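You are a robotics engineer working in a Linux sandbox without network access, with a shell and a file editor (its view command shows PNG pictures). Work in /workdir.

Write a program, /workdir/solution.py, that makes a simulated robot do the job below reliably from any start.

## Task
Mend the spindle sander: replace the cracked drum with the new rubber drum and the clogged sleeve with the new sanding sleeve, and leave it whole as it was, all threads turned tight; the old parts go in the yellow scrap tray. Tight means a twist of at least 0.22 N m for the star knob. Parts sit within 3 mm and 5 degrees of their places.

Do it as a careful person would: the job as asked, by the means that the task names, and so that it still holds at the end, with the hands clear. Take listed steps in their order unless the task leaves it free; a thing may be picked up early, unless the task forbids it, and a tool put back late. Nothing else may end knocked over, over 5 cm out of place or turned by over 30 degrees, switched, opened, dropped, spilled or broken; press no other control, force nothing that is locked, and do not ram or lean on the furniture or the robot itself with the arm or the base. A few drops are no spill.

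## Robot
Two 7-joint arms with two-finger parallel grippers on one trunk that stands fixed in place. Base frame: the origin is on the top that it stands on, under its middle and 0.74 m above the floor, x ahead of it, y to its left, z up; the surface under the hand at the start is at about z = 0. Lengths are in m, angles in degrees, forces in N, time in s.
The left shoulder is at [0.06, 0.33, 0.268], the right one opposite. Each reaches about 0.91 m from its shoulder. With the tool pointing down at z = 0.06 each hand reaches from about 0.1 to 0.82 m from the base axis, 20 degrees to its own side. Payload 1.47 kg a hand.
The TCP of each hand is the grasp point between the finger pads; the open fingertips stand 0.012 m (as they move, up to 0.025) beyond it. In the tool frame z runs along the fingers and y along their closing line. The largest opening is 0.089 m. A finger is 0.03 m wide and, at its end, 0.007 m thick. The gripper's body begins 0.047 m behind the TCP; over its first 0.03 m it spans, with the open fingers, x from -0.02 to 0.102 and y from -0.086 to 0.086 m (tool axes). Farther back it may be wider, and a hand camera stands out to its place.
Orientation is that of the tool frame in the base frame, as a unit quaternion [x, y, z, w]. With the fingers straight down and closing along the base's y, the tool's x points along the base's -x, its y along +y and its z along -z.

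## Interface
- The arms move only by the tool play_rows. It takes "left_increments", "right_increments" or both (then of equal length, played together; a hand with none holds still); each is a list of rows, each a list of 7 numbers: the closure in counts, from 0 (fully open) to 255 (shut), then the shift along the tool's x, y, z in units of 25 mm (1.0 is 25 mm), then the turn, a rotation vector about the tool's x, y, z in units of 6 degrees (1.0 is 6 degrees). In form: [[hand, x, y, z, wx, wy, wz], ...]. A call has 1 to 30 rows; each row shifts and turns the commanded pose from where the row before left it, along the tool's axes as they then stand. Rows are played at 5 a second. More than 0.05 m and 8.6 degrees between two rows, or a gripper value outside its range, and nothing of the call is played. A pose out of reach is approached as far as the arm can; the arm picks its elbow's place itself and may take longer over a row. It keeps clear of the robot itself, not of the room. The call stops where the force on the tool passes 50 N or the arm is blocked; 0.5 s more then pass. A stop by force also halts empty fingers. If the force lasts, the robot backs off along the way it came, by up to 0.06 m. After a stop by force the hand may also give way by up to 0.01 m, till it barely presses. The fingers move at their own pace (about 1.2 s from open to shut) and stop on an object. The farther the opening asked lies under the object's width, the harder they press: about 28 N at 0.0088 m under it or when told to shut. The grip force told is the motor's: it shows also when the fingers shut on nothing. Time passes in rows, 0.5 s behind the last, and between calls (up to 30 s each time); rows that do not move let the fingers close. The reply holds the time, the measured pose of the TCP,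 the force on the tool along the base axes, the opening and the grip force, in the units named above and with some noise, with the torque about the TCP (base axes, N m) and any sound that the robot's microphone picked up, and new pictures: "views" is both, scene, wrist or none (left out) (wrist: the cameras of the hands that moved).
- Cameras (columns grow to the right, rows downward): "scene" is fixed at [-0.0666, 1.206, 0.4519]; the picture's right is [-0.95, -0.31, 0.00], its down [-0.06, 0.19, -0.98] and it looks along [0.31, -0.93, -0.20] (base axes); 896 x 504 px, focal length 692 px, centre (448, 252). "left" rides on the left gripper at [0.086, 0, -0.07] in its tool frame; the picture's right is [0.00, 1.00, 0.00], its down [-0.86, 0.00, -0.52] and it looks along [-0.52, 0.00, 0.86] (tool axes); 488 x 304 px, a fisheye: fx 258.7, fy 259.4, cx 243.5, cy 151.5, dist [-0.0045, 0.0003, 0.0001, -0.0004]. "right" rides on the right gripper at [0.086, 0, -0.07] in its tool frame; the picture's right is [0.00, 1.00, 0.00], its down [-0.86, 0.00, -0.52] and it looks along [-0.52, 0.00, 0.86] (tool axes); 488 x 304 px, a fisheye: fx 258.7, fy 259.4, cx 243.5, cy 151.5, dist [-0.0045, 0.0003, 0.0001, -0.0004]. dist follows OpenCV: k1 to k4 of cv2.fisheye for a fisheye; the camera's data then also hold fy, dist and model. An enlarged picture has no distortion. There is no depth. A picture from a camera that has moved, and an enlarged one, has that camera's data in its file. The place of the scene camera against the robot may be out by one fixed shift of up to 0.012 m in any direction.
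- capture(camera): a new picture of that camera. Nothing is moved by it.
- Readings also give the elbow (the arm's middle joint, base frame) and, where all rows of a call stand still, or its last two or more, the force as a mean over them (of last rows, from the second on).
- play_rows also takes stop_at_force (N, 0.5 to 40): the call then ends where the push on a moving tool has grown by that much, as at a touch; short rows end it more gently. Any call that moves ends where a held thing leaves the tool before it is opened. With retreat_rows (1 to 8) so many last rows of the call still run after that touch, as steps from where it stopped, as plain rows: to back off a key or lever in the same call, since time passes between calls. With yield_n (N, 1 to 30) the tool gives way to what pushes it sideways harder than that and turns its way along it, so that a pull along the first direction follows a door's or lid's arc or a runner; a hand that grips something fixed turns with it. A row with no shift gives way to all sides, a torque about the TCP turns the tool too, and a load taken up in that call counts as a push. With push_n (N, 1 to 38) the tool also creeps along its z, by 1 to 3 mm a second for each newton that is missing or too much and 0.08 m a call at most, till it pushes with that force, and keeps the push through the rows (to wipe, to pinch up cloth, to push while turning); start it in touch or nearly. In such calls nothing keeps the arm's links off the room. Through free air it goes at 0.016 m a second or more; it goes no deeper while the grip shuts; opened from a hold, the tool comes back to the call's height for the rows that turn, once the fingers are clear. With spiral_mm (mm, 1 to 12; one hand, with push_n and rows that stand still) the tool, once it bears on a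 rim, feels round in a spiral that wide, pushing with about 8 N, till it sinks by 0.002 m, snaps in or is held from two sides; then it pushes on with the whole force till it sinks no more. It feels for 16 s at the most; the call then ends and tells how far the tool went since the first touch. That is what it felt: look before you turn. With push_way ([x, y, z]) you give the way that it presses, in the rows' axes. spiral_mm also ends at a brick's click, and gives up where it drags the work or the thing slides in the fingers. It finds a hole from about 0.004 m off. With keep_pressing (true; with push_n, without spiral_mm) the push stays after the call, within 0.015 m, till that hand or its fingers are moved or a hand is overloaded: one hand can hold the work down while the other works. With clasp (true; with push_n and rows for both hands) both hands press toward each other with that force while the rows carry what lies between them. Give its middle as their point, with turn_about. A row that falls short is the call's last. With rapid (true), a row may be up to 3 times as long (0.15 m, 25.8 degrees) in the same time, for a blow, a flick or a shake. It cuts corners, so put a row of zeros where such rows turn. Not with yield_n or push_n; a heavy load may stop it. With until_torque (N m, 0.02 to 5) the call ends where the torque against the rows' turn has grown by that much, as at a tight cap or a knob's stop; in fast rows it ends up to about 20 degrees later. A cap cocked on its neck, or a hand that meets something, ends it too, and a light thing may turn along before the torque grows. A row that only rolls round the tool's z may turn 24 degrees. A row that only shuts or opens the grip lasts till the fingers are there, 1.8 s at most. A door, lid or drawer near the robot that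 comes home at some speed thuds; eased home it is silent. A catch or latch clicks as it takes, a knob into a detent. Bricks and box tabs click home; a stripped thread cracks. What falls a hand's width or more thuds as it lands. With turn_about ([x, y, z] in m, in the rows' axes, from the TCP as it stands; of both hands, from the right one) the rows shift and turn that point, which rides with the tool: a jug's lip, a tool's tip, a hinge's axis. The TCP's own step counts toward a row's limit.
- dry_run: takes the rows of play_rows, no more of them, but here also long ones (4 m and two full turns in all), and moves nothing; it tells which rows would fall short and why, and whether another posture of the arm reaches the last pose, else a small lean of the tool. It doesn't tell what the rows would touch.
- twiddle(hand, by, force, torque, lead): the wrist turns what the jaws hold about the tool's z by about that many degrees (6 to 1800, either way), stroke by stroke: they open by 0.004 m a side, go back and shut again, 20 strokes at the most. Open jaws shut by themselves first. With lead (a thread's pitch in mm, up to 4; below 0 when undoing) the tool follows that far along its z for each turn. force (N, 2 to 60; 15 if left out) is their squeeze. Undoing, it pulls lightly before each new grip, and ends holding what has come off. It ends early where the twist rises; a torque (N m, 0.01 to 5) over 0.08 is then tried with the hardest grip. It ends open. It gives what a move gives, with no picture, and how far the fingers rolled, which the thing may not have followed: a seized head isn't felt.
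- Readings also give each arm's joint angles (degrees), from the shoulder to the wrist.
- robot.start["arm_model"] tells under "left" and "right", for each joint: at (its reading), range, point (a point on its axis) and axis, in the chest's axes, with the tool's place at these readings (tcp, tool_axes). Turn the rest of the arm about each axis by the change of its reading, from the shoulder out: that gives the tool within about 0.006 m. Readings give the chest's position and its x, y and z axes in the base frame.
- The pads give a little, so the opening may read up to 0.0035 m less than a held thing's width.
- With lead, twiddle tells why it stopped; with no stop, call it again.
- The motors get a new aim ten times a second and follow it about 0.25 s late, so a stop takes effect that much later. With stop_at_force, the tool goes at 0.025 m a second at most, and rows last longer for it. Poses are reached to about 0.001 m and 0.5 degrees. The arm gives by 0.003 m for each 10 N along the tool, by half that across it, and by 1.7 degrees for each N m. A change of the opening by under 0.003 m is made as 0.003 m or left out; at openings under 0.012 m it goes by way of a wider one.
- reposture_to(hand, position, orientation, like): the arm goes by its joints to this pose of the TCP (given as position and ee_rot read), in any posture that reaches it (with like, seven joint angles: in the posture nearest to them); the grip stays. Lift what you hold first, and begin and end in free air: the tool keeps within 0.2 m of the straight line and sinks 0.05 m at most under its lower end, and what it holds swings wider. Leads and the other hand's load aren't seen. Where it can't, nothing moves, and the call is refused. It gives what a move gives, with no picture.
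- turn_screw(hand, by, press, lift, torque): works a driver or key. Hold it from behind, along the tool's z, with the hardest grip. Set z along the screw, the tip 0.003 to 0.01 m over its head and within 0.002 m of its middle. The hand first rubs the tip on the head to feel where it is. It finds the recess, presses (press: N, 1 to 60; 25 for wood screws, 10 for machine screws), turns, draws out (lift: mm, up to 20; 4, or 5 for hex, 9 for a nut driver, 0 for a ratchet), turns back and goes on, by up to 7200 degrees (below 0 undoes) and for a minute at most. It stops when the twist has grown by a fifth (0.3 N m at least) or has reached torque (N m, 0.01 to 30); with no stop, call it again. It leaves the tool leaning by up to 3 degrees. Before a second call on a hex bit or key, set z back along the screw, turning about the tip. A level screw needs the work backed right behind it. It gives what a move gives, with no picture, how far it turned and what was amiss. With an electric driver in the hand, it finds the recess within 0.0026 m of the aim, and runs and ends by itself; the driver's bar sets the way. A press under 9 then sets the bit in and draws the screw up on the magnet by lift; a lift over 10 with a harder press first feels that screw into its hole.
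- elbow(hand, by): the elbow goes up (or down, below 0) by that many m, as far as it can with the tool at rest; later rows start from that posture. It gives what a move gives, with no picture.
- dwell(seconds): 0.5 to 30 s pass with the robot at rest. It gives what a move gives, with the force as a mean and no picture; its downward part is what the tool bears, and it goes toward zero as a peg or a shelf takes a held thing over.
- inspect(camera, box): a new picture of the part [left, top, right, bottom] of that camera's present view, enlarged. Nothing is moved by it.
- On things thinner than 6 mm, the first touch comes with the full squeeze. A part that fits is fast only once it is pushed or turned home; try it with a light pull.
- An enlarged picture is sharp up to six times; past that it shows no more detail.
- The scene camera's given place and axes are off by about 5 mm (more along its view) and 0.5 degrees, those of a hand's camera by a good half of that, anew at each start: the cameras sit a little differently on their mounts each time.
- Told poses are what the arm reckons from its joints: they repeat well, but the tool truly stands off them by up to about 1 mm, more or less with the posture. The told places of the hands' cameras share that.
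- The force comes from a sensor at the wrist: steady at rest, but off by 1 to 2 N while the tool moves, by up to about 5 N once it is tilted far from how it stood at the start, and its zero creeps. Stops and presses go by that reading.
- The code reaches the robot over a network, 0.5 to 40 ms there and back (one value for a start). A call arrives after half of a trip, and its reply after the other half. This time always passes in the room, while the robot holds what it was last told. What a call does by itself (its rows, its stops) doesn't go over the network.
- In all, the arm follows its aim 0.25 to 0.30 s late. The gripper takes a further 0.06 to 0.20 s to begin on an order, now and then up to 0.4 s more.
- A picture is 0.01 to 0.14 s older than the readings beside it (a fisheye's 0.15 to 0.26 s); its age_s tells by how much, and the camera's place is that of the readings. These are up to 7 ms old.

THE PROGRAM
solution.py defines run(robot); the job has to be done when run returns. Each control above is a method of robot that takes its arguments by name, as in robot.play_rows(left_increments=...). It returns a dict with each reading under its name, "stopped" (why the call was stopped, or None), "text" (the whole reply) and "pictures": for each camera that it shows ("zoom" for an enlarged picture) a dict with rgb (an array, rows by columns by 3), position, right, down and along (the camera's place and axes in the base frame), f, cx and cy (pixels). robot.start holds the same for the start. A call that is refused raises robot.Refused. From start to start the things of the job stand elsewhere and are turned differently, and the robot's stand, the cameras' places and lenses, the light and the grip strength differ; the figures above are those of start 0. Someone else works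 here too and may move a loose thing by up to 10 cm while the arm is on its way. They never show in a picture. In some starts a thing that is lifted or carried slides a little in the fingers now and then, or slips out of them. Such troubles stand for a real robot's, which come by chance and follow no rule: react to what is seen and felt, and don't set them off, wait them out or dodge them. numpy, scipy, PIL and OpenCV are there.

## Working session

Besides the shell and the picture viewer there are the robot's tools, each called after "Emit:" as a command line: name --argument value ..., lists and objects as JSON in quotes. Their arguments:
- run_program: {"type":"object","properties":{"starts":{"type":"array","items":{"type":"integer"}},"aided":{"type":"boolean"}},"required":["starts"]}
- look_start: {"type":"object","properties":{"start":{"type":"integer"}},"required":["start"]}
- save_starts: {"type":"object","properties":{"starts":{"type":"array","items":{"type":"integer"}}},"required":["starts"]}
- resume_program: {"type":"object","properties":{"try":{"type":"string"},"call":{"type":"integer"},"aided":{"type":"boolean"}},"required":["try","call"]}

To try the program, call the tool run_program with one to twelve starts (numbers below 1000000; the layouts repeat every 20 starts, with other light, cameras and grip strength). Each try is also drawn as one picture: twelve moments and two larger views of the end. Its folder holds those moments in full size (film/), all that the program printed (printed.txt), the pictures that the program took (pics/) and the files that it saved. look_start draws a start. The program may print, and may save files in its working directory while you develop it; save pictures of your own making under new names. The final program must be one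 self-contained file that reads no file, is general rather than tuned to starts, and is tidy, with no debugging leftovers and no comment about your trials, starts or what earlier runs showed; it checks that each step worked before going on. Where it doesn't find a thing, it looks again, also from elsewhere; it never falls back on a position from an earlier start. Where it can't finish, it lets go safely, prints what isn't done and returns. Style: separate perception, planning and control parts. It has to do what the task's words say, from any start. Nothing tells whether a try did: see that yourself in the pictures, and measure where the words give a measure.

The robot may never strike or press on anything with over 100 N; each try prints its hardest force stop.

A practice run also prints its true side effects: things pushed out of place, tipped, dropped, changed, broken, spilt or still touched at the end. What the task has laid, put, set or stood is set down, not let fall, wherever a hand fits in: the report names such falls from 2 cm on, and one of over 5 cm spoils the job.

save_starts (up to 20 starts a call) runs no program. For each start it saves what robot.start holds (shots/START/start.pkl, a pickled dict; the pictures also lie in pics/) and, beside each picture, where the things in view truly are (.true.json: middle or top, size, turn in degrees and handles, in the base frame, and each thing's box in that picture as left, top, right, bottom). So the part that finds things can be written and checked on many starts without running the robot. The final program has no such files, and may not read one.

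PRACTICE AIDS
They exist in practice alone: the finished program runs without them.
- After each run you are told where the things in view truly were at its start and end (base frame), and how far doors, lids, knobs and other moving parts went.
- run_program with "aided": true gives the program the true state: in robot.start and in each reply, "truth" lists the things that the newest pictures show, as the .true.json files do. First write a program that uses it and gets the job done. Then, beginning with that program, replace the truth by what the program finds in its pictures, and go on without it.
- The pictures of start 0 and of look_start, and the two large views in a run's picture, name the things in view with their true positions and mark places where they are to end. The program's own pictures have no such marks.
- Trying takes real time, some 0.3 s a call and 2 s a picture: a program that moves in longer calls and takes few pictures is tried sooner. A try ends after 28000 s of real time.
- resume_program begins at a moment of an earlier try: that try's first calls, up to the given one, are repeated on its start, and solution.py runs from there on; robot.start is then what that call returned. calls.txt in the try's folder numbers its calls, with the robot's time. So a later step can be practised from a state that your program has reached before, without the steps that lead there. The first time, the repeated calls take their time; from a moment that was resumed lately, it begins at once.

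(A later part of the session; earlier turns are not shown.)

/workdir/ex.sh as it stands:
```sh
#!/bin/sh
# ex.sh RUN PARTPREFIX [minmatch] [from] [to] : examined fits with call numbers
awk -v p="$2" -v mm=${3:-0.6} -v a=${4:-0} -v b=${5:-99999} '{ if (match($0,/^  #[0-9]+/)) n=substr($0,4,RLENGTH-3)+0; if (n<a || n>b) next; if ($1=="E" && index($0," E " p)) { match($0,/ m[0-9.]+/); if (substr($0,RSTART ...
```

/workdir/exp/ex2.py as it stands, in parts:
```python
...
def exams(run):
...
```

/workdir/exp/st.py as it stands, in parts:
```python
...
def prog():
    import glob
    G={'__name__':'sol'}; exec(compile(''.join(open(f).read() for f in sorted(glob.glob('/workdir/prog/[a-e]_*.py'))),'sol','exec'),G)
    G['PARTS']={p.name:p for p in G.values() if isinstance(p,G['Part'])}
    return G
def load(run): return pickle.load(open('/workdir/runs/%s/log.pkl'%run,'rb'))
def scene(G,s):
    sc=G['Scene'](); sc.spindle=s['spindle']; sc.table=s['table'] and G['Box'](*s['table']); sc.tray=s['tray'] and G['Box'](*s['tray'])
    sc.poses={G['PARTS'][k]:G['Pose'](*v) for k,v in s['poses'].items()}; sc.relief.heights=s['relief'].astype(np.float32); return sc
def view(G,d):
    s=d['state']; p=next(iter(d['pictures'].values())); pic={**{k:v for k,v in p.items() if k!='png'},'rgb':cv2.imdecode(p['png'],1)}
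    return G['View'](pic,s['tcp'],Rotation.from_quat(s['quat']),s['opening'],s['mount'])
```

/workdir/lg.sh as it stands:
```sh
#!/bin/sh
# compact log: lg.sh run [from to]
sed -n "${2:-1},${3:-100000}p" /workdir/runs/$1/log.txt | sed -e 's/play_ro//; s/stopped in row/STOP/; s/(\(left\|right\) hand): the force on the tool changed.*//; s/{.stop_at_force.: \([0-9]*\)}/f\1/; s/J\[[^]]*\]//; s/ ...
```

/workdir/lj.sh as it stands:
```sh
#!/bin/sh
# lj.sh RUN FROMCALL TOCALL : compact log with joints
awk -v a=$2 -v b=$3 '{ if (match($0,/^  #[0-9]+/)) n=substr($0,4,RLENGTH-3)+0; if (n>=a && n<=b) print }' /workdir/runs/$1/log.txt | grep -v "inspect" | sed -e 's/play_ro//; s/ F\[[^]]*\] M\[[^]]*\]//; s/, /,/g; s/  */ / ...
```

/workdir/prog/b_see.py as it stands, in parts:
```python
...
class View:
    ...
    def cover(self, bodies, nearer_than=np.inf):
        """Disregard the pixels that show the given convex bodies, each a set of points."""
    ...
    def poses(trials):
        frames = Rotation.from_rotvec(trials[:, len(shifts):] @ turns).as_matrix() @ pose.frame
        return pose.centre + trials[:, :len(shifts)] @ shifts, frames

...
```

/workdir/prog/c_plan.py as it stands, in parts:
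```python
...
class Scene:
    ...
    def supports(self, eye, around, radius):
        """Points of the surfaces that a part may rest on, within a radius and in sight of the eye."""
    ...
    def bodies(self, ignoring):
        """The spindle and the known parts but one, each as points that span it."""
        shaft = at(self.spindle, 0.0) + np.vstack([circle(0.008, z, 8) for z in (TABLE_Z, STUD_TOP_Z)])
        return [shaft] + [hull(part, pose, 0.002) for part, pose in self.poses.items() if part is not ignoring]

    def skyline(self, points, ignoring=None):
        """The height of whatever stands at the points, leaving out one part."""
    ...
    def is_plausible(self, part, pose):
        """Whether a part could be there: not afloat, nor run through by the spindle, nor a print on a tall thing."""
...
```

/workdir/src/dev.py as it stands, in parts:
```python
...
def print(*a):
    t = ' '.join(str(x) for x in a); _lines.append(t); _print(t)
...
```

```bash
cd /workdir; ./lj.sh 031_start123 555 600 200
```

```text
 #555 r t1080 p[0.2651,-0.5899,0.4202] yaw128 o0.0889 g0 J[-51,-25,0,109,0,96,0] 
 #556 l repostu t1083 p[0.3699,0.0996,0.43] yaw-180 o0.0889 g0 J[34,-14,1,98,0,95,36] 
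 #557 l t1084 p[0.37,0.1,0.4303] yaw-180 o0.0889 g0 J[34,-14,1,98,0,95,36] 
 #558 l t1085 p[0.37,0.1,0.4303] yaw-180 o0.0889 g0 J[34,-14,1,98,0,95,36] 
 #560 l t1089 p[0.1897,0.2861,0.22] yaw161 o0.0889 g0 J[32,-79,-8,166,-8,93,11] 
 #561 capture {'camera': 'left'}
 E new sanding sleeve [0.154 0.219 0.03 ] tilt 0 m0.92 b0.67 c1.00 err 1 pick_out/spot/search/search
 E new sanding sleeve [0.226 0.115 0.126] tilt 79 m0.56 b0.37 c0.49 err 158 pick_out/spot/search/search
 E new sanding sleeve [0.134 0.216 0.018] tilt 30 m0.78 b0.47 c1.00 err 24 pick_out/spot/search/search
 E new sanding sleeve [0.139 0.212 0.024] tilt 30 m0.73 b0.42 c1.00 err 19 pick_out/spot/search/search
 E new sanding sleeve [0.217 0.122 0.138] tilt 46 m0.56 b0.33 c1.00 err 158 pick_out/spot/search/search
 #567 l t1098 p[0.1897,0.2861,0.22] yaw161 o0.0889 g0 J[32,-79,-8,166,-8,93,11] 
 #568 dry {'left "row 6 (row 6: the arm would meet the robot's body; short by 0.03 m and 0.0 degrees; no clear posture reaches the last 
 #569 l t1099 p[0.1897,0.2861,0.22] yaw161 o0.0889 g0 J[32,-79,-8,166,-8,93,11] 
 #570 dry {'left "row 6 (row 6: the arm would meet the robot's body; short by 0.072 m and 0.0 degrees; no clear posture reaches the last
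 #571 l t1100 p[0.1897,0.2861,0.22] yaw161 o0.0889 g0 J[32,-79,-8,166,-8,93,11] 
 #573 l t1102 p[0.1537,0.2198,0.1497] yaw130 o0.0889 g0 J[52,-80,-2,178,-2,82,2] 
 #574 capture {'camera': 'left'}
 #575 l t1103 p[0.1537,0.2197,0.1498] yaw130 o0.0889 g0 J[52,-80,-2,178,-2,82,2] 
 #577 l t1108 p[0.1898,0.2865,0.2727] yaw61 o0.0889 g0 J[74,-85,-21,154,-23,109,-54] 
 #578 capture {'camera': 'left'}
 #579 l t1108 p[0.1898,0.2865,0.2727] yaw61 o0.0889 g0 J[74,-85,-21,154,-23,109,-54] 
 #581 l t1115 p[0.1901,0.286,0.273] yaw-99 o0.0889 g0 J[-3,-76,10,156,9,99,81] 
 #582 l t1116 p[0.1901,0.286,0.2729] yaw-99 o0.0889 g0 J[-3,-76,10,156,9,99,81] 
 #583 capture {'camera': 'left'}
 E new sanding sleeve [0.212 0.13 0.135] tilt 70 m0.43 b0.20 c0.50 err 149 pick_out/spot/search/search
 E new sanding sleeve [0.218 0.126 0.125] tilt 57 m0.43 b0.18 c0.47 err 147 pick_out/spot/search/search
 E new sanding sleeve [0.223 0.132 0.142] tilt 51 m0.48 b0.23 c1.00 err 158 pick_out/spot/search/search
 #587 l t1124 p[0.1901,0.286,0.2729] yaw-99 o0.0889 g0 J[-3,-76,10,156,9,99,81] 
 #588 l t1126 p[0.1894,0.2866,0.3807] yaw-99 o0.0889 g0 J[-4,-65,7,134,7,109,82] 
 #590 l t1129 p[0.3698,0.0995,0.4291] yaw-180 o0.0889 g0 J[15,-15,17,98,4,96,32] 
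 #591 capture {'camera': 'left'}
 E new sanding sleeve [0.249 0.082 0.13 ] tilt 0 m0.53 b0.31 c0.66 err 194 pick_out/spot/search/search
 E new sanding sleeve [0.234 0.091 0.139] tilt 35 m0.58 b0.34 c0.98 err 186 pick_out/spot/search/search
 E new sanding sleeve [0.124 0.234 0.017] tilt 35 m0.65 b0.46 c1.00 err 36 pick_out/spot/search/search
 E new sanding sleeve [0.213 0.082 0.13 ] tilt 0 m0.39 b0.22 c0.02 err 180 pick_out/spot/search/search
 #596 l t1140 p[0.3697,0.0996,0.4291] yaw-180 o0.0889 g0 J[15,-15,17,98,4,96,32] 
 #597 dry {'left "row 6 (row 6: the arm would meet the robot's body; short by 0.066 m and 0.0 degrees; no clear posture reaches the last
 #598 l t1140 p[0.3697,0.0996,0.4291] yaw-180 o0.0889 g0 J[15,-15,17,98,4,96,32] 
 #599 dry {'left "row 5,6,7 (row 5: the arm would meet the robot's body; short by 0.015 m and 7.0 degrees; no clear posture reaches th
 #600 l t1141 p[0.3697,0.0996,0.4291] yaw-180 o0.0889 g0 J[15,-15,17,98,4,96,32] 
```

```bash
cd /workdir; cat exp/pics.py; python3 exp/pics.py 031_start123 561 574 450; cat > exp/t1.py <<'P'
from exp.st import *
G=prog(); L=load('031_start123')
d=[e for e in L if e[0]==574][0][4]
sc=scene(G,d['state']); part=G['NEW_SLEEVE']; v=view(G,d)
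place=np.array([0.154,0.219,0.03])
print(sc.is_plausible(part,G['upright'](place)), sc.poses.keys(), sc.table, sc.spindle)
sup=sc.supports(v.eye,place,0.04); print(len(sup), v.eye)
v.cover(sc.bodies(part))
for p in G['rough_poses'](v,part,sup,[0]):
    f=G['refine_resting'](v,part,p,0.002)
    print(f.centre.round(3), G['likeness'](v,part,f), G['on_bare_surface'](v,part,f))
print(G['likeness'](v,part,G['upright'](place)))
xs=np.arange(-0.1,0.11,0.01)
pts=place+G['grid_of'](xs[::-1],xs[::-1],[0]).reshape(len(xs),len(xs),3)
for row in sc.skyline(pts,part): print(' '.join('%2d'%round(h*100) if h>0.002 else ' .' for h in row))
P
python3 -m exp.t1
```

```text
"""pics.py RUN call call ... : sheet of the logged pictures"""
import sys, pickle, cv2, numpy as np
run=sys.argv[1]; L=pickle.load(open('/workdir/runs/%s/log.pkl'%run,'rb')); ims=[]
for n in map(int,sys.argv[2:]):
    for c,p in L[n][4].get('pictures',{}).items():
        im=cv2.imdecode(p['png'],1)[...,::-1]; s=400/im.shape[0]
        im=cv2.resize(im,None,fx=s,fy=s,interpolation=cv2.INTER_CUBIC if s>1 else cv2.INTER_AREA).copy()
        cv2.putText(im,'#%d'%n,(3,14),0,0.5,(0,255,255),1); ims.append(im)
rows=[];cur=[]
for im in ims:
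    if sum(i.shape[1] for i in cur)+im.shape[1]>1300: rows.append(cur);cur=[]
    cur.append(im)
rows.append(cur)
cv2.imwrite('/workdir/exp/o.png',np.vstack([np.pad(np.hstack(r),((0,0),(0,1300-sum(i.shape[1] for i in r)),(0,0))) for r in rows]))
True dict_keys([<sol.Part object at 0x7fa888f320f0>, <sol.Part object at 0x7fa888fb9a70>, <sol.Part object at 0x7fa888f83110>, <sol.Part object at 0x7fa8890cfa10>, <sol.Part object at 0x7fa888f82fd0>]) Box(centre=array([0.21438478, 0.08106666]), yaw=np.float64(-0.060807947338203126), half=array([0.09 , 0.115])) [0.2147427  0.08042012]
199 [0.20970646 0.15217821 0.22114737]
0.0
 .  .  .  .  .  .  .  .  .  .  .  . 10 10 10 10 10 10 10 11 11
 .  .  .  .  .  .  .  .  .  .  .  . 10 10 10 10 10 10 10 10 10
 .  .  .  .  .  .  .  .  .  .  .  . 10 10 10 10 10 10 10 10 10
 .  .  .  .  .  .  .  .  .  .  .  . 10 10 10 10 10 10 10 10 10
 .  .  .  .  .  .  .  .  .  .  .  . 10 10 10 10 10 10 10 10 10
 .  .  .  .  .  .  .  .  .  .  .  . 10 10 10 10 10 10 10 10 10
 .  .  .  .  .  .  .  .  .  .  .  . 10 10 10 10 10 10 10 10 10
 .  .  .  .  .  .  .  .  .  .  .  . 10 10 10 10 10 10 10 10 10
 .  .  .  .  .  .  .  .  .  .  .  . 10 10 10 10 10 10 10 10 10
 .  .  .  .  .  .  .  .  .  .  .  . 10 10 10 10 10 10 10 10 10
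 .  .  .  .  .  .  .  .  .  .  .  . 10 10 10 10 10 10 10 10 10
 .  .  .  .  .  .  .  .  .  .  .  . 10 10 10 10 10 10 10 10 10
 .  .  .  .  .  .  .  .  .  .  .  . 10 10 10 10 10 10 10 10 10
 .  .  .  .  .  .  .  .  .  .  .  . 10 10 10 10 10 10 10 10 10
 8 10 10  .  .  .  .  .  .  .  .  .  .  .  .  .  .  .  .  .  .
30 30 30 12  .  .  .  .  .  .  .  .  .  .  .  .  .  .  .  .  .
30 30 30 22  8  .  .  .  .  .  .  .  .  .  .  .  .  .  .  .  .
30 30 30 22  8  .  .  .  .  .  .  .  .  .  .  .  .  .  .  .  .
30 30 30 30  6  4  .  .  .  .  .  .  .  .  .  .  .  .  .  .  .
30 30 30 30  6  4  .  .  .  .  .  .  .  .  .  .  .  .  .  .  .
30 30 30 30  4  4  .  .  .  .  .  .  .  .  .  .  .  .  .  .  .
```

View /workdir/exp/o.png

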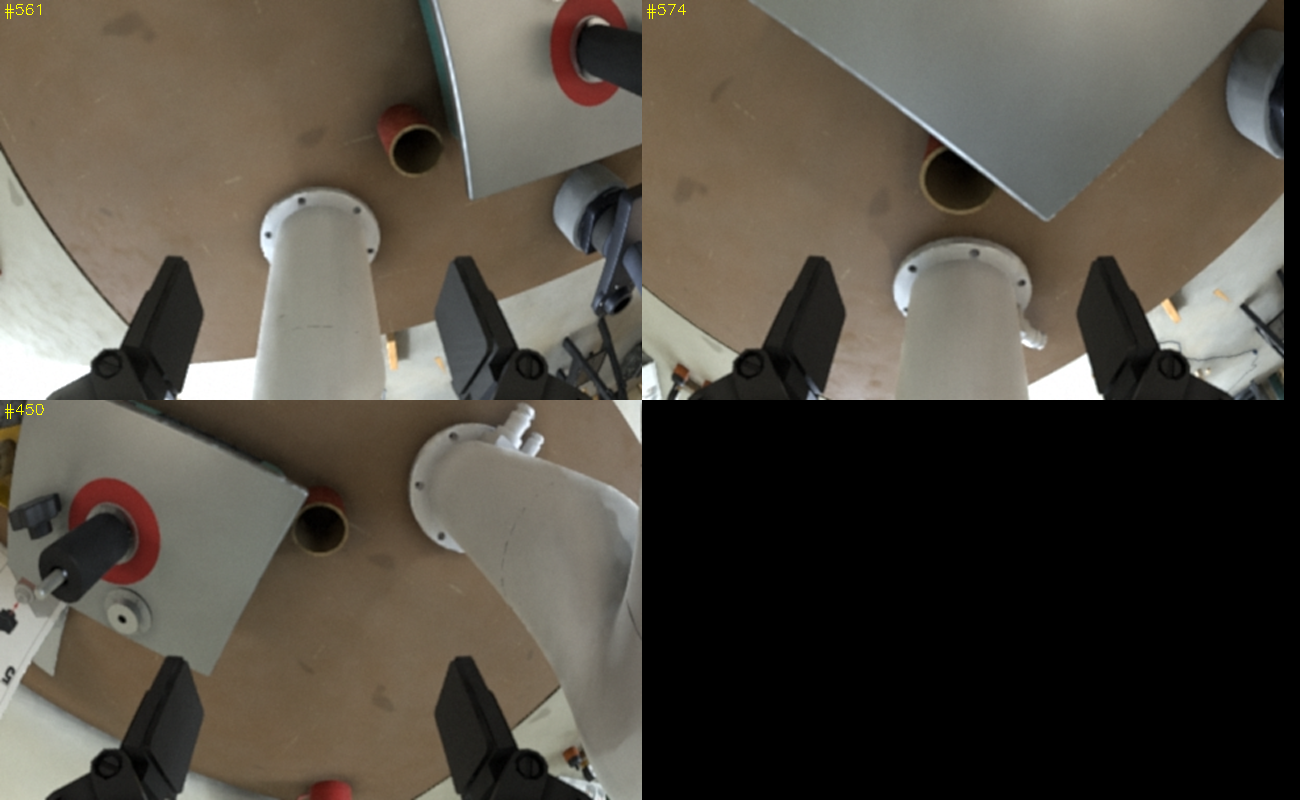

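```bash
cd /workdir; python3 -m exp.ex6 029 030 031 | tail -40; cat runs/031_start124/printed.txt | head -30; grep -n "did not close" runs/031_start124/log.txt runs/031_start126/log.txt | head
```

```text
clogged sleeve       far   T n  34 [0.57 0.75 0.9  0.92]
cracked drum         close F n  85 [0.56 0.66 0.7  0.74]
cracked drum         close T n  57 [0.57 0.74 0.83 0.89]
cracked drum         far   F n 107 [0.58 0.69 0.76 0.91]
cracked drum         far   T n  33 [0.69 0.76 0.85 0.9 ]
new rubber drum      close T n  13 [0.86 0.86 0.91 0.93]
new rubber drum      far   F n   2 [0.55 0.58 0.58 0.58]
new rubber drum      far   T n  25 [0.51 0.55 0.87 0.92]
new sanding sleeve   close F n   4 [0.7  0.77 0.79 0.79]
new sanding sleeve   close T n  52 [0.67 0.67 0.93 0.97]
new sanding sleeve   far   F n 104 [0.57 0.76 0.78 0.79]
new sanding sleeve   far   T n  31 [0.82 0.86 0.91 0.93]
star knob            close F n  19 [0.52 0.57 0.58 0.58]
star knob            close T n 365 [0.27 0.35 0.46 0.54]
star knob            far   F n 271 [0.54 0.62 0.71 0.77]
star knob            far   T n 254 [0.22 0.33 0.4  0.5 ]
start113 270 crack far 98 0.91 [ 0.212 -0.019  0.134] 5
start113 269 crack far 99 0.84 [ 0.214 -0.019  0.135] 0
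start123 739 new s close 19 0.79 [0.141 0.21  0.022] 27
start123 1585 new s far 28 0.79 [0.149 0.196 0.016] 32
start123 884 new s far 28 0.79 [0.149 0.195 0.016] 29
start123 862 new s far 22 0.78 [0.135 0.216 0.021] 31
start123 564 new s far 24 0.78 [0.134 0.216 0.018] 30
start123 1476 new s far 27 0.77 [0.132 0.216 0.016] 30
start123 1068 new s far 22 0.77 [0.135 0.217 0.02 ] 30
start124 813 star  far 12 0.77 [ 0.11  -0.028  0.013] 0
start123 704 new s far 22 0.77 [0.135 0.217 0.02 ] 30
start123 1270 new s far 23 0.76 [0.134 0.216 0.019] 29
start123 1475 new s far 22 0.76 [0.135 0.216 0.02 ] 30
start123 1291 new s far 29 0.76 [0.149 0.195 0.016] 29
start123 1090 new s far 28 0.76 [0.149 0.195 0.017] 29
start116 353 crack far 182 0.76 [ 0.276 -0.019  0.119] 90
start123 1292 new s far 24 0.76 [0.146 0.2   0.02 ] 31
start123 1499 new s far 21 0.76 [0.151 0.2   0.023] 31
start123 922 new s far 22 0.75 [0.135 0.217 0.021] 30
start123 1089 new s far 25 0.75 [0.15  0.198 0.019] 31
start123 1268 new s far 34 0.75 [0.128 0.213 0.01 ] 31
start123 1327 new s far 21 0.75 [0.135 0.216 0.021] 29
start116 1377 crack far 184 0.75 [ 0.277 -0.014  0.119] 90
start117 480 crack close 161 0.74 [ 0.175 -0.223  0.023] 90
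INJECT [('star knob', 1, [0.75]), ('star knob', 0, [0.82]), ('clamp washer', 0, [0.74])]
Trying again: INJECTED drop of star knob
Backing out: the star knob has left the fingers
Trying again: INJECTED drop of clamp washer
Backing out: the clamp washer has left the fingers
Trying again: the fingers did not close on the star knob
Trying again: the star knob is nowhere to be seen
Trying again: the fingers did not close on the star knob
Trying again: the star knob is nowhere to be seen
Trying again: the fingers did not close on the star knob
Trying again: the star knob is nowhere to be seen
Trying again: the fingers did not close on the star knob
Trying again: the star knob is nowhere to be seen
Trying again: the fingers did not close on the star knob
Trying again: the star knob is nowhere to be seen
Trying again: the fingers did not close on the star knob
Trying again: the star knob is nowhere to be seen
Trying again: no hand can get at the star knob
Giving up: 14 attempts were not enough
Not done: screw the star knob on tight; see that both old parts are in the tray
END 2
runs/031_start124/log.txt:492:Trying again: the fingers did not close on the star knob
runs/031_start124/log.txt:712:Trying again: the fingers did not close on the star knob
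runs/031_start124/log.txt:1005:Trying again: the fingers did not close on the star knob
runs/031_start124/log.txt:1308:Trying again: the fingers did not close on the star knob
runs/031_start124/log.txt:1700:Trying again: the fingers did not close on the star knob
runs/031_start124/log.txt:2114:Trying again: the fingers did not close on the star knob
runs/031_start126/log.txt:532:Trying again: the fingers did not close on the star knob
runs/031_start126/log.txt:773:Trying again: the fingers did not close on the star knob
runs/031_start126/log.txt:1058:Trying again: the fingers did not close on the star knob
runs/031_start126/log.txt:1302:Trying again: the fingers did not close on the star knob
```

```bash
cd /workdir; ./lg.sh 031_start124 455 495 | cut -c1-190; echo; ./lg.sh 031_start126 505 535| cut -c1-190
```

```text
 #352 r t531 p[0.2048,0.0443,0.1897] yaw-81 F[0.0,-0.4,-0.3] M[0.07,0.02,0.01] o0.0659 g0 
 #353 inspect {'camera': 'right','box': [196,93,300,197]}
 E clamp washer [0.206 0.045 0.106] tilt 0 m0.85 b0.63 c1.00 err 0 confirm/reach_round/take/attempt
 #354 r t533 p[0.2065,0.0455,0.151] yaw-81 F[0.1,-0.2,-0.3] M[0.04,0.03,0.01] o0.0659 g0 
 #355 inspect {'camera': 'right','box': [189,122,302,235]}
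 E clamp washer [0.207 0.045 0.106] tilt 0 m0.86 b0.63 c0.99 err 0 confirm/reach_round/take/attempt
 #356 r t534 p[0.207,0.0452,0.1511] yaw-81 F[0.5,0.0,-0.5] M[0.02,0.07,0.0] o0.0659 g0 
 #357 r f4 t536 p[0.2067,0.0445,0.1293] yaw-81 F[0.0,-0.2,-0.4] M[0.04,0.01,0.0] o0.0659 g0 
 #358 r t538 p[0.2069,0.0447,0.1301] yaw-81 F[0.2,0.1,0.3] M[0.02,0.01,0.0] o0.0272 g28 
 T clamp washer [0.207,0.045,0.106] yaw -51.0 tilt 0 in tool [ 0.3 0.1 24.1]
 #359 r f15 t539 p[0.2075,0.0446,0.1396] yaw-81 F[0.1,0.0,-0.7] M[0.01,0.03,0.0] o0.0272 g28 
 T clamp washer [0.207,0.045,0.115] yaw -51.0 tilt 0 in tool [ 0.5 -0.5 24.6]
 #361 r t542 p[0.2652,0.1291,0.2337] yaw-114 F[-0.1,-0.1,-0.8] M[0.02,0.0,0.01] o0.0272 g29 
 T clamp washer [0.265,0.129,0.21] yaw -84.0 tilt 0 in tool [-0.1 -0.3 23.7]
 #362 inspect {'camera': 'right','box': [139,71,353,285]}
 #363 r t544 p[0.2649,0.1292,0.2229] yaw-114 F[0.0,-0.4,-0.5] M[0.07,0.01,0.0] o0.0272 g28 
 T clamp washer [0.265,0.13,0.199] yaw -83.0 tilt 0 in tool [ 0.8 -0.1 23.9]
 #364 r f4 t546 p[0.2646,0.1291,0.1988] yaw-114 F[0.0,-0.3,-0.6] M[0.04,0.01,0.01] o0.0267 g28 
 T clamp washer [0.265,0.13,0.175] yaw -80.0 tilt 1 in tool [ 1.1 0.2 23.8]
 #365 r f4 t547 p[0.265,0.1296,0.1943] yaw-114 F[-0.1,-0.4,0.4] M[0.07,0.01,0.01] o0.0267 g28 STOP 5 
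 T clamp washer [0.265,0.13,0.17] yaw -80.0 tilt 1 in tool [ 0.4 -0. 24.3]
 #366 r t548 p[0.265,0.1296,0.1942] yaw-114 F[-0.2,-0.3,-0.4] M[0.06,-0.01,0.01] o0.0448 g0 
 T clamp washer [0.265,0.13,0.17] yaw -79.0 tilt 0 in tool [ 0.4 -0. 24.2]
 #367 r t551 p[0.2638,0.1292,0.2545] yaw-114 F[0.1,-0.3,-0.4] M[0.05,0.03,0.0] o0.0448 g0 
 #368 inspect {'camera': 'right','box': [198,93,297,192]}
 E clamp washer [0.265 0.13 0.171] tilt 0 m0.79 b0.64 c1.00 err 1 confirm/let_go/slide_on/attempt
Done: refit the clamp washer
 #370 r t552 p[0.2639,0.1292,0.2544] yaw-114 F[0.1,-0.2,-0.4] M[0.03,0.03,0.0] o0.0608 g0 
 #371 r t557 p[0.1017,-0.0196,0.102] yaw144 F[0.1,-0.1,-0.1] M[0.03,0.03,0.0] o0.0608 g0 
 #372 inspect {'camera': 'right','box': [195,89,299,193]}
 E star knob [ 0.101 -0.021 0.013] tilt 180 m0.76 b0.46 c1.00 err 0 confirm/reach_round/take/attempt
 #373 r t559 p[0.101,-0.0199,0.0651] yaw145 F[0.2,-0.4,-0.5] M[0.07,0.04,0.0] o0.0608 g0 
 #374 inspect {'camera': 'right','box': [191,114,302,225]}
 E star knob [ 0.101 -0.02 0.013] tilt 180 m0.73 b0.43 c1.00 err 0 confirm/reach_round/take/attempt
 #375 r t560 p[0.1,-0.0204,0.0652] yaw145 F[0.0,-0.5,-0.4] M[0.09,0.01,-0.01] o0.0608 g0 
 #376 r f4 t562 p[0.1003,-0.0204,0.0417] yaw145 F[0.1,0.0,0.0] M[0.02,0.03,0.0] o0.0608 g0 
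 #377 r t564 p[0.1003,-0.0204,0.0416] yaw145 F[0.0,-0.2,-0.4] M[0.05,0.01,0.01] o0.0288 g0 
Trying again: the fingers did not close on the star knob
 #378 r t565 p[0.1003,-0.0204,0.0416] yaw145 F[0.1,-0.2,-0.2] M[0.05,0.02,0.0] o0.0448 g0 
 #379 r f15 t567 p[0.1009,-0.0206,0.0918] yaw145 F[0.1,-0.2,-0.3] M[0.04,0.02,0.01] o0.0448 g0 
 #380 r t569 p[0.1008,-0.0207,0.0916] yaw145 F[0.0,0.1,-0.4] M[0.0,0.01,0.01] o0.0888 g0 

 E clamp washer [ 0.267 -0.07 0.17 ] tilt 3 m0.69 b0.40 c1.00 err 0 pick_out/spot/look_closer/search
 #391 inspect {'camera': 'right','box': [190,99,287,196]}
 E clamp washer [ 0.267 -0.071 0.171] tilt 2 m0.70 b0.42 c1.00 err 2 pick_out/spot/look_closer/search
 #392 r t590 p[0.2666,-0.0692,0.2491] yaw132 F[0.3,-0.4,-0.3] M[0.06,0.06,0.01] o0.0888 g0 
 #394 r t597 p[0.2662,-0.0693,0.2508] yaw-29 F[0.1,-0.3,-0.2] M[0.04,0.02,0.01] o0.0888 g0 
 #395 r t598 p[0.2663,-0.0694,0.2507] yaw-29 F[0.2,-0.3,-0.1] M[0.05,0.04,0.01] o0.0888 g0 
 #396 capture {'camera': 'right'}
 #397 inspect {'camera': 'right','box': [193,99,287,193]}
 E clamp washer [ 0.266 -0.069 0.171] tilt 0 m0.72 b0.49 c1.00 err 1 pick_out/spot/look_closer/search
 #398 inspect {'camera': 'right','box': [194,101,284,191]}
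 E clamp washer [ 0.266 -0.069 0.172] tilt 0 m0.75 b0.50 c1.00 err 1 pick_out/spot/look_closer/search
 #399 inspect {'camera': 'right','box': [194,101,284,191]}
 E clamp washer [ 0.266 -0.07 0.17 ] tilt 2 m0.76 b0.49 c1.00 err 0 pick_out/spot/look_closer/search
 #400 inspect {'camera': 'right','box': [205,111,276,182]}
 E clamp washer [ 0.282 -0.082 0.118] tilt 37 m0.31 b0.15 c1.00 err 55 pick_out/spot/look_closer/search
 FOUND #400 clamp washer [ 0.267 -0.069 0.171] tilt 1 true ([0.266,-0.07,0.17],0)
Done: refit the clamp washer
 #402 r t606 p[0.2663,-0.0694,0.2507] yaw-29 F[0.2,-0.3,-0.3] M[0.05,0.03,0.01] o0.0608 g0 
 #403 r t612 p[0.3849,-0.253,0.1026] yaw-135 F[-0.7,0.8,-1.6] M[-0.01,-0.16,-0.06] o0.0608 g0 
 #404 inspect {'camera': 'right','box': [193,148,288,243]}
 E star knob [ 0.385 -0.251 0.013] tilt 180 m0.68 b0.35 c1.00 err 1 confirm/reach_round/take/attempt
 #405 r t614 p[0.3838,-0.2527,0.0646] yaw-133 F[-1.0,0.7,-1.5] M[0.0,-0.21,-0.08] o0.0608 g0 
 #406 inspect {'camera': 'right','box': [187,153,291,257]}
 E star knob [ 0.385 -0.251 0.013] tilt 180 m0.73 b0.41 c1.00 err 0 confirm/reach_round/take/attempt
 #407 r t616 p[0.3837,-0.2527,0.0653] yaw-134 F[-0.6,1.0,-1.6] M[-0.04,-0.16,-0.07] o0.0608 g0 
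 #408 r f4 t617 p[0.384,-0.2528,0.0457] yaw-134 F[-0.7,1.1,-1.3] M[-0.07,-0.15,-0.08] o0.0608 g0 
 #409 r t618 p[0.384,-0.2528,0.0457] yaw-134 F[-0.6,1.1,-1.2] M[-0.08,-0.14,-0.08] o0.0289 g0 
Trying again: the fingers did not close on the star knob
 #410 r t620 p[0.384,-0.2528,0.0456] yaw-134 F[-0.6,1.1,-1.2] M[-0.07,-0.14,-0.07] o0.0448 g0 
 #411 r f15 t622 p[0.3847,-0.253,0.0952] yaw-134 F[-0.7,1.0,-1.3] M[-0.04,-0.16,-0.08] o0.0448 g0 
 #412 r t624 p[0.3848,-0.2529,0.0953] yaw-134 F[-0.6,1.0,-1.3] M[-0.05,-0.14,-0.07] o0.0888 g0 
```

```bash
cd /workdir; cat runs/031_start122/printed.txt | head -8; ./ex.sh 031_start122 star 0.5 | sed -n 1,60p
```

```text
INJECT [('clamp washer', 1, [0.11]), ('star knob', 0, [0.56]), ('clamp washer', 0, [0.19])]
Trying again: INJECTED drop of star knob
Backing out: the star knob has left the fingers
Trying again: the star knob is nowhere to be seen
Trying again: the star knob is nowhere to be seen
Trying again: the star knob is nowhere to be seen
Trying again: the star knob is nowhere to be seen
Trying again: the star knob is nowhere to be seen
 FOUND #55 new sanding sleeve [0.184 0.212 0.03 ] tilt 0 true ([0.184, 0.211, 0.03], 0)
 FOUND #90 new rubber drum [0.42 0.014 0.03 ] tilt 0 true ([0.42, 0.014, 0.03], 0)
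Done: find the sander, the tray and the new parts
#112 [ 0.265 -0.071 0.19 ] tilt 0 m0.86 b0.66 c1.00 err 1 CONF
#114 [ 0.265 -0.071 0.19 ] tilt 0 m0.76 b0.56 c1.00 err 1 CONF
Trying again: INJECTED drop of star knob
Backing out: the star knob has left the fingers
#223 [ 0.211 -0.023 0.113] tilt 0 m0.53 b0.30 c0.99 err 5 far
#224 [ 0.212 -0.024 0.113] tilt 0 m0.53 b0.32 c1.00 err 5 far
#239 [ 0.217 -0.024 0.116] tilt 50 m0.56 b0.35 c1.00 err 1 far
#280 [ 0.217 -0.024 0.116] tilt 50 m0.53 b0.33 c1.00 err 1 far
#281 [ 0.347 -0.145 0.02 ] tilt 90 m0.58 b0.34 c1.00 err 203 far
#296 [ 0.217 -0.024 0.116] tilt 50 m0.63 b0.34 c1.00 err 1 far
#298 [ 0.202 -0.04 0.116] tilt 50 m0.53 b0.31 c0.38 err 21 far
#301 [ 0.347 -0.16 0.02 ] tilt 90 m0.57 b0.32 c1.00 err 213 far
Trying again: the star knob is nowhere to be seen
#354 [ 0.212 -0.022 0.113] tilt 0 m0.55 b0.34 c1.00 err 5 far
#355 [ 0.217 -0.025 0.116] tilt 50 m0.53 b0.29 c0.99 err 2 far
#362 [ 0.216 -0.025 0.116] tilt 45 m0.55 b0.31 c1.00 err 1 far
#391 [ 0.217 -0.024 0.116] tilt 50 m0.52 b0.33 c1.00 err 1 far
#392 [ 0.347 -0.145 0.02 ] tilt 90 m0.56 b0.33 c1.00 err 203 far
#396 [ 0.218 -0.023 0.119] tilt 70 m0.56 b0.36 c1.00 err 3 far
#397 [ 0.207 -0.024 0.119] tilt 70 m0.51 b0.29 c0.84 err 9 far
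#398 [ 0.349 -0.135 0.019] tilt 70 m0.55 b0.28 c1.00 err 199 far
#399 [ 0.216 -0.025 0.116] tilt 45 m0.56 b0.32 c1.00 err 1 far
#405 [0.041 0.509 0.016] tilt 45 m0.50 b0.32 c0.12 err 569 far
#411 [ 0.217 -0.024 0.116] tilt 50 m0.59 b0.32 c1.00 err 1 far
#415 [ 0.348 -0.159 0.02 ] tilt 90 m0.55 b0.31 c1.00 err 212 far
#416 [ 0.346 -0.143 0.02 ] tilt 90 m0.51 b0.31 c0.94 err 201 far
#417 [ 0.344 -0.077 0.019] tilt 70 m0.57 b0.33 c0.89 err 169 far
#418 [ 0.344 -0.057 0.019] tilt 70 m0.52 b0.26 c1.00 err 164 far
#419 [ 0.345 -0.102 0.019] tilt 70 m0.57 b0.32 c0.95 err 179 far
#420 [ 0.216 -0.024 0.116] tilt 45 m0.63 b0.40 c1.00 err 1 far
#453 [ 0.217 -0.025 0.116] tilt 50 m0.57 b0.35 c1.00 err 1 far
#457 [ 0.346 -0.144 0.019] tilt 70 m0.54 b0.30 c0.89 err 202 far
#460 [ 0.215 -0.024 0.116] tilt 45 m0.61 b0.38 c1.00 err 1 far
#471 [ 0.34 -0.071 0.019] tilt 70 m0.52 b0.27 c0.73 err 164 far
#472 [ 0.34 -0.039 0.019] tilt 70 m0.53 b0.29 c0.77 err 158 far
#475 [ 0.244 -0.06 0.157] tilt 49 m0.56 b0.42 c0.48 err 62 far
#491 [ 0.216 -0.023 0.116] tilt 45 m0.53 b0.32 c1.00 err 0 far
Trying again: the star knob is nowhere to be seen
#535 [ 0.216 -0.025 0.116] tilt 45 m0.51 b0.30 c0.97 err 2 far
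#546 [ 0.211 -0.024 0.113] tilt 0 m0.53 b0.32 c1.00 err 5 far
#547 [ 0.216 -0.027 0.116] tilt 50 m0.51 b0.27 c0.99 err 3 far
#551 [ 0.215 -0.027 0.116] tilt 45 m0.51 b0.28 c0.99 err 3 far
#562 [ 0.217 -0.024 0.116] tilt 50 m0.56 b0.37 c1.00 err 1 far
#569 [ 0.215 -0.023 0.116] tilt 45 m0.59 b0.36 c1.00 err 1 far
#583 [ 0.341 -0.041 0.019] tilt 70 m0.52 b0.31 c0.78 err 159 far
#586 [ 0.263 -0.081 0.183] tilt 47 m0.52 b0.37 c0.38 err 100 far
#600 [ 0.37 -0.141 0.02 ] tilt 90 m0.53 b0.29 c0.67 err 216 far
#602 [ 0.216 -0.023 0.116] tilt 45 m0.50 b0.34 c1.00 err 0 far
#616 [ 0.217 -0.024 0.116] tilt 50 m0.54 b0.34 c1.00 err 1 far
#618 [ 0.347 -0.145 0.02 ] tilt 90 m0.55 b0.32 c1.00 err 203 far
#622 [ 0.347 -0.145 0.019] tilt 70 m0.58 b0.34 c1.00 err 204 far
#623 [ 0.218 -0.022 0.119] tilt 70 m0.55 b0.35 c1.00 err 3 far
#625 [ 0.215 -0.023 0.116] tilt 45 m0.57 b0.34 c1.00 err 0 far
#639 [ 0.217 -0.023 0.116] tilt 50 m0.62 b0.31 c1.00 err 1 far
#640 [ 0.202 -0.018 0.116] tilt 50 m0.55 b0.32 c0.35 err 15 far
#645 [ 0.344 -0.049 0.019] tilt 70 m0.54 b0.28 c0.97 err 162 far
#646 [ 0.343 -0.074 0.019] tilt 70 m0.53 b0.28 c0.95 err 168 far
```

```bash
cd /workdir; cat exp/ex4.py; python3 -m exp.ex4 031_start122 239 296 420 460 639 281
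```

```text
"""sheet of examined pictures with the fitted outline: ex4 RUN call..."""
from exp.ex2 import *
run=sys.argv[1]; want=[int(a) for a in sys.argv[2:]]; tiles=[]
for n,part,v,sc,guess,fit,chain,t in exams(run):
    if n in want:
        im=np.clip(v.rgb*(0.55+0.45*v.free[...,None]),0,255).astype(np.uint8)[...,::-1].copy()
        px,st,w,fr=pointwise(v,part,fit,0.5)
        for p,s_,w_ in zip(px,st,w):
            if w_>0: cv2.circle(im,(int(p[0]),int(p[1])),3,(0,255,0) if s_>1 else (0,0,255),-1)
        im=cv2.resize(im,(330,330),interpolation=cv2.INTER_AREA)
        cv2.putText(im,'#%d m%.2f'%(n,G['match_of'](v,part,fit)),(4,16),0,0.5,(255,255,255),1); tiles.append(im)
while len(tiles)%4: tiles.append(np.zeros_like(tiles[0]))
cv2.imwrite('exp/o.png',np.vstack([np.hstack(tiles[i:i+4]) for i in range(0,len(tiles),4)]))
```

View /workdir/exp/o.png

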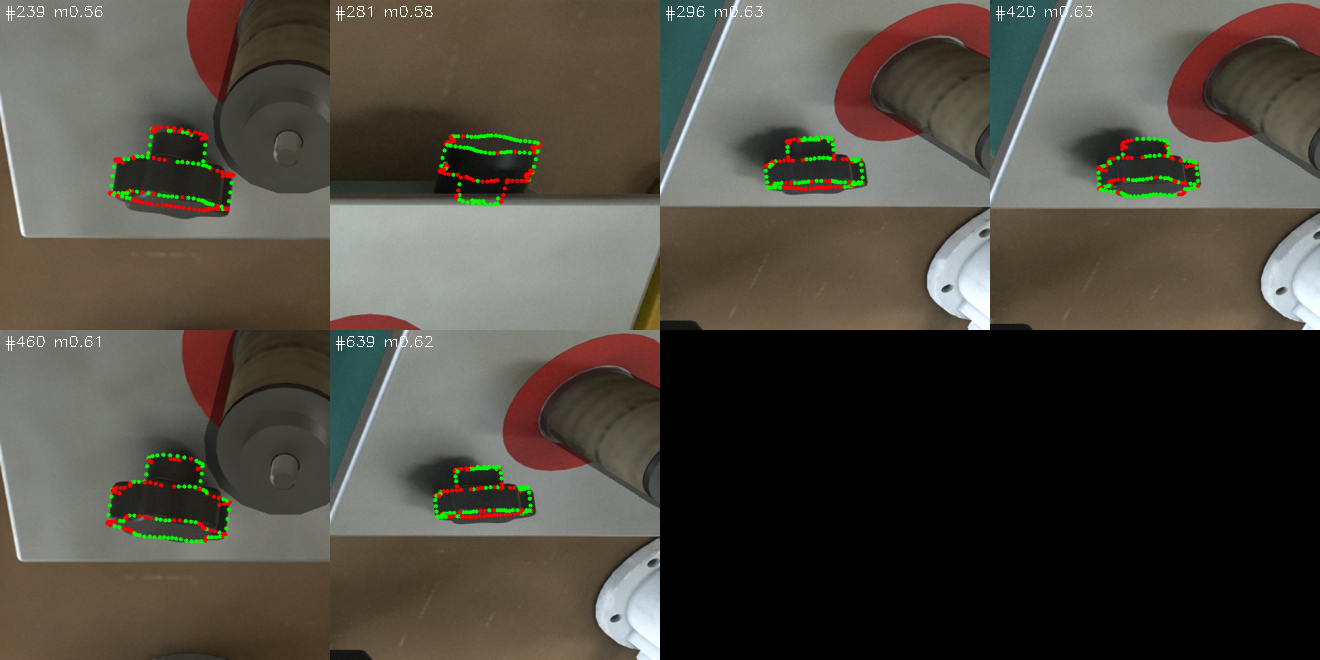

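```bash
cd /workdir; cat exp/ex2.py; cat > exp/t2.py <<'P'
import pickle,glob,collections
seen=collections.Counter()
for f in sorted(glob.glob('runs/*/exams.pkl')):
    for e in pickle.load(open(f,'rb')):
        t=e[5]
        if t and e[1]=='star knob' and t['tilt']>10: seen[(f.split('/')[1],tuple(t['centre']),t['tilt'])]+=1
for k,v in seen.items(): print(k,v)
P
python3 exp/t2.py; grep -h "T star knob" runs/0[12]*/log.txt | awk '{for(i=1;i<=NF;i++) if($i=="tilt") print $(i+1)}' | sort -n | uniq -c | tr '\n' ';'
```

```text
from exp.st import *
import glob, sys
G=prog(); Pose=G['Pose']
def exams(run):
    L={e[0]:e for e in load(run)}
    E=pickle.load(open('runs/%s/exams.pkl'%run,'rb'))
    for n,name,guess,fit,chain,t in E:
        d=L[n][4]; part=G['PARTS'][name]; v=view(G,d); sc=scene(G,d['state']); guess=Pose(*guess); fit=Pose(*fit)
        if not sc.at_spindle(guess): v.cover(sc.bodies(part), nearer_than=np.linalg.norm(guess.centre-v.eye)+0.02)
        # truth: the one of the next picture taken
        t2=t
        yield n,part,v,sc,guess,fit,chain,t2
def pointwise(v,part,pose,strength,density=36):
    centres,frames=pose.centre[None],pose.frame[None]
    points, ways, showing = G['outline'](part, np.linalg.solve(frames, (v.eye - centres)[..., None])[..., 0], density)
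    turned = frames.transpose(0, 2, 1)
    points = points @ turned + centres[:, None]
    pixels = v.project(points)
    along = v.project(points + 0.1 * ways @ turned) - pixels
    length = np.linalg.norm(along, axis=-1) + 1e-9
    x, y = along[..., 0] / length, along[..., 1] / length
    xx, xy, yy, free = np.moveaxis(G['read_pixels'](v.edges(v.blur), pixels), -1, 0)
    lengthwise = np.maximum(xx * x ** 2 + 2 * xy * x * y + yy * y ** 2, 0)
    step = np.maximum(np.sqrt(np.maximum(xx + yy - lengthwise, 0)) - 2 * np.sqrt(lengthwise), 0)
    return pixels[0],step[0],(length*showing)[0],free[0]
if __name__=='__main__':
    out=[]
    for r in sorted(sum((glob.glob('runs/%s*/exams.pkl'%r) for r in sys.argv[1:]),[])):
        run=r.split('/')[1]
        for n,part,v,sc,guess,fit,chain,t in exams(run):
            if not t: continue
            err=np.linalg.norm(np.array(t['centre'])-fit.centre)*1000
            m=G['match_of'](v,part,fit)
            if m<0.5 and err>3: continue
            f={}
            f['m']=m; f['b']=G['match_of'](v,part,fit,6.0); f['m2']=G['match_of'](v,part,fit,2.0); f['c']=G['colour_share'](v,part,fit)
            ang=np.arange(8)*np.pi/4
            sh=np.cos(ang)[:,None]*v.axes[0]+np.sin(ang)[:,None]*v.axes[1]
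            for s in (0.5,2.0):
                ms=G['match'](v,part,fit.centre+0.002*sh,np.broadcast_to(fit.frame,(8,3,3)),v.blur,s)
                m0=G['match_of'](v,part,fit,s)
                f['pk%g'%s]=m0-ms.max(); f['pm%g'%s]=m0-ms.mean()
            px,st,w,fr=pointwise(v,part,fit,0.5)
            f['vis']=(w*fr).sum()/w.sum()
            for th in (1,2,3): f['s%d'%th]=(w*fr*(st>th)).sum()/max((w*fr).sum(),0.7*w.sum())
            f['mv']=(w*fr*st/(st+0.5)).sum()/max((w*fr).sum(),1e-9)
            out.append((run,n,part.name,'conf' if 'confirm' in chain else 'close' if 'look_closer' in chain else 'far',err,f,fit.centre,G['tilt_of'](part,fit)))
    pickle.dump(out,open('exp/feat.pkl','wb')); print(len(out))
('031_start121', (0.466, 0.023, 0.013), 180) 47
('031_start121', (0.371, 0.065, 0.016), 50) 20
('031_start121', (0.333, -0.103, 0.12), 90) 32
('031_start121', (0.288, -0.13, 0.12), 90) 111
('031_start122', (0.216, -0.023, 0.116), 45) 1467
('031_start123', (0.22, 0.021, 0.12), 90) 90
('031_start124', (0.101, -0.02, 0.013), 180) 723
('031_start124', (0.245, 0.004, 0.02), 90) 12
('031_start125', (0.295, 0.069, 0.113), 180) 37
('031_start125', (0.33, 0.12, 0.113), 180) 42
('031_start125', (0.308, 0.09, 0.113), 180) 45
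('031_start125', (0.309, 0.09, 0.113), 180) 44
('031_start125', (0.33, -0.055, 0.113), 180) 38
('031_start126', (0.384, -0.252, 0.013), 180) 606
   1930 0;    228 1;      1 2;     10 3;      7 4;      1 10;      1 34;      1 38;      1 47;      2 50;      1 74;      2 75;      8 85;      1 89;      9 90;      1 102;      1 117;     10 180;
```

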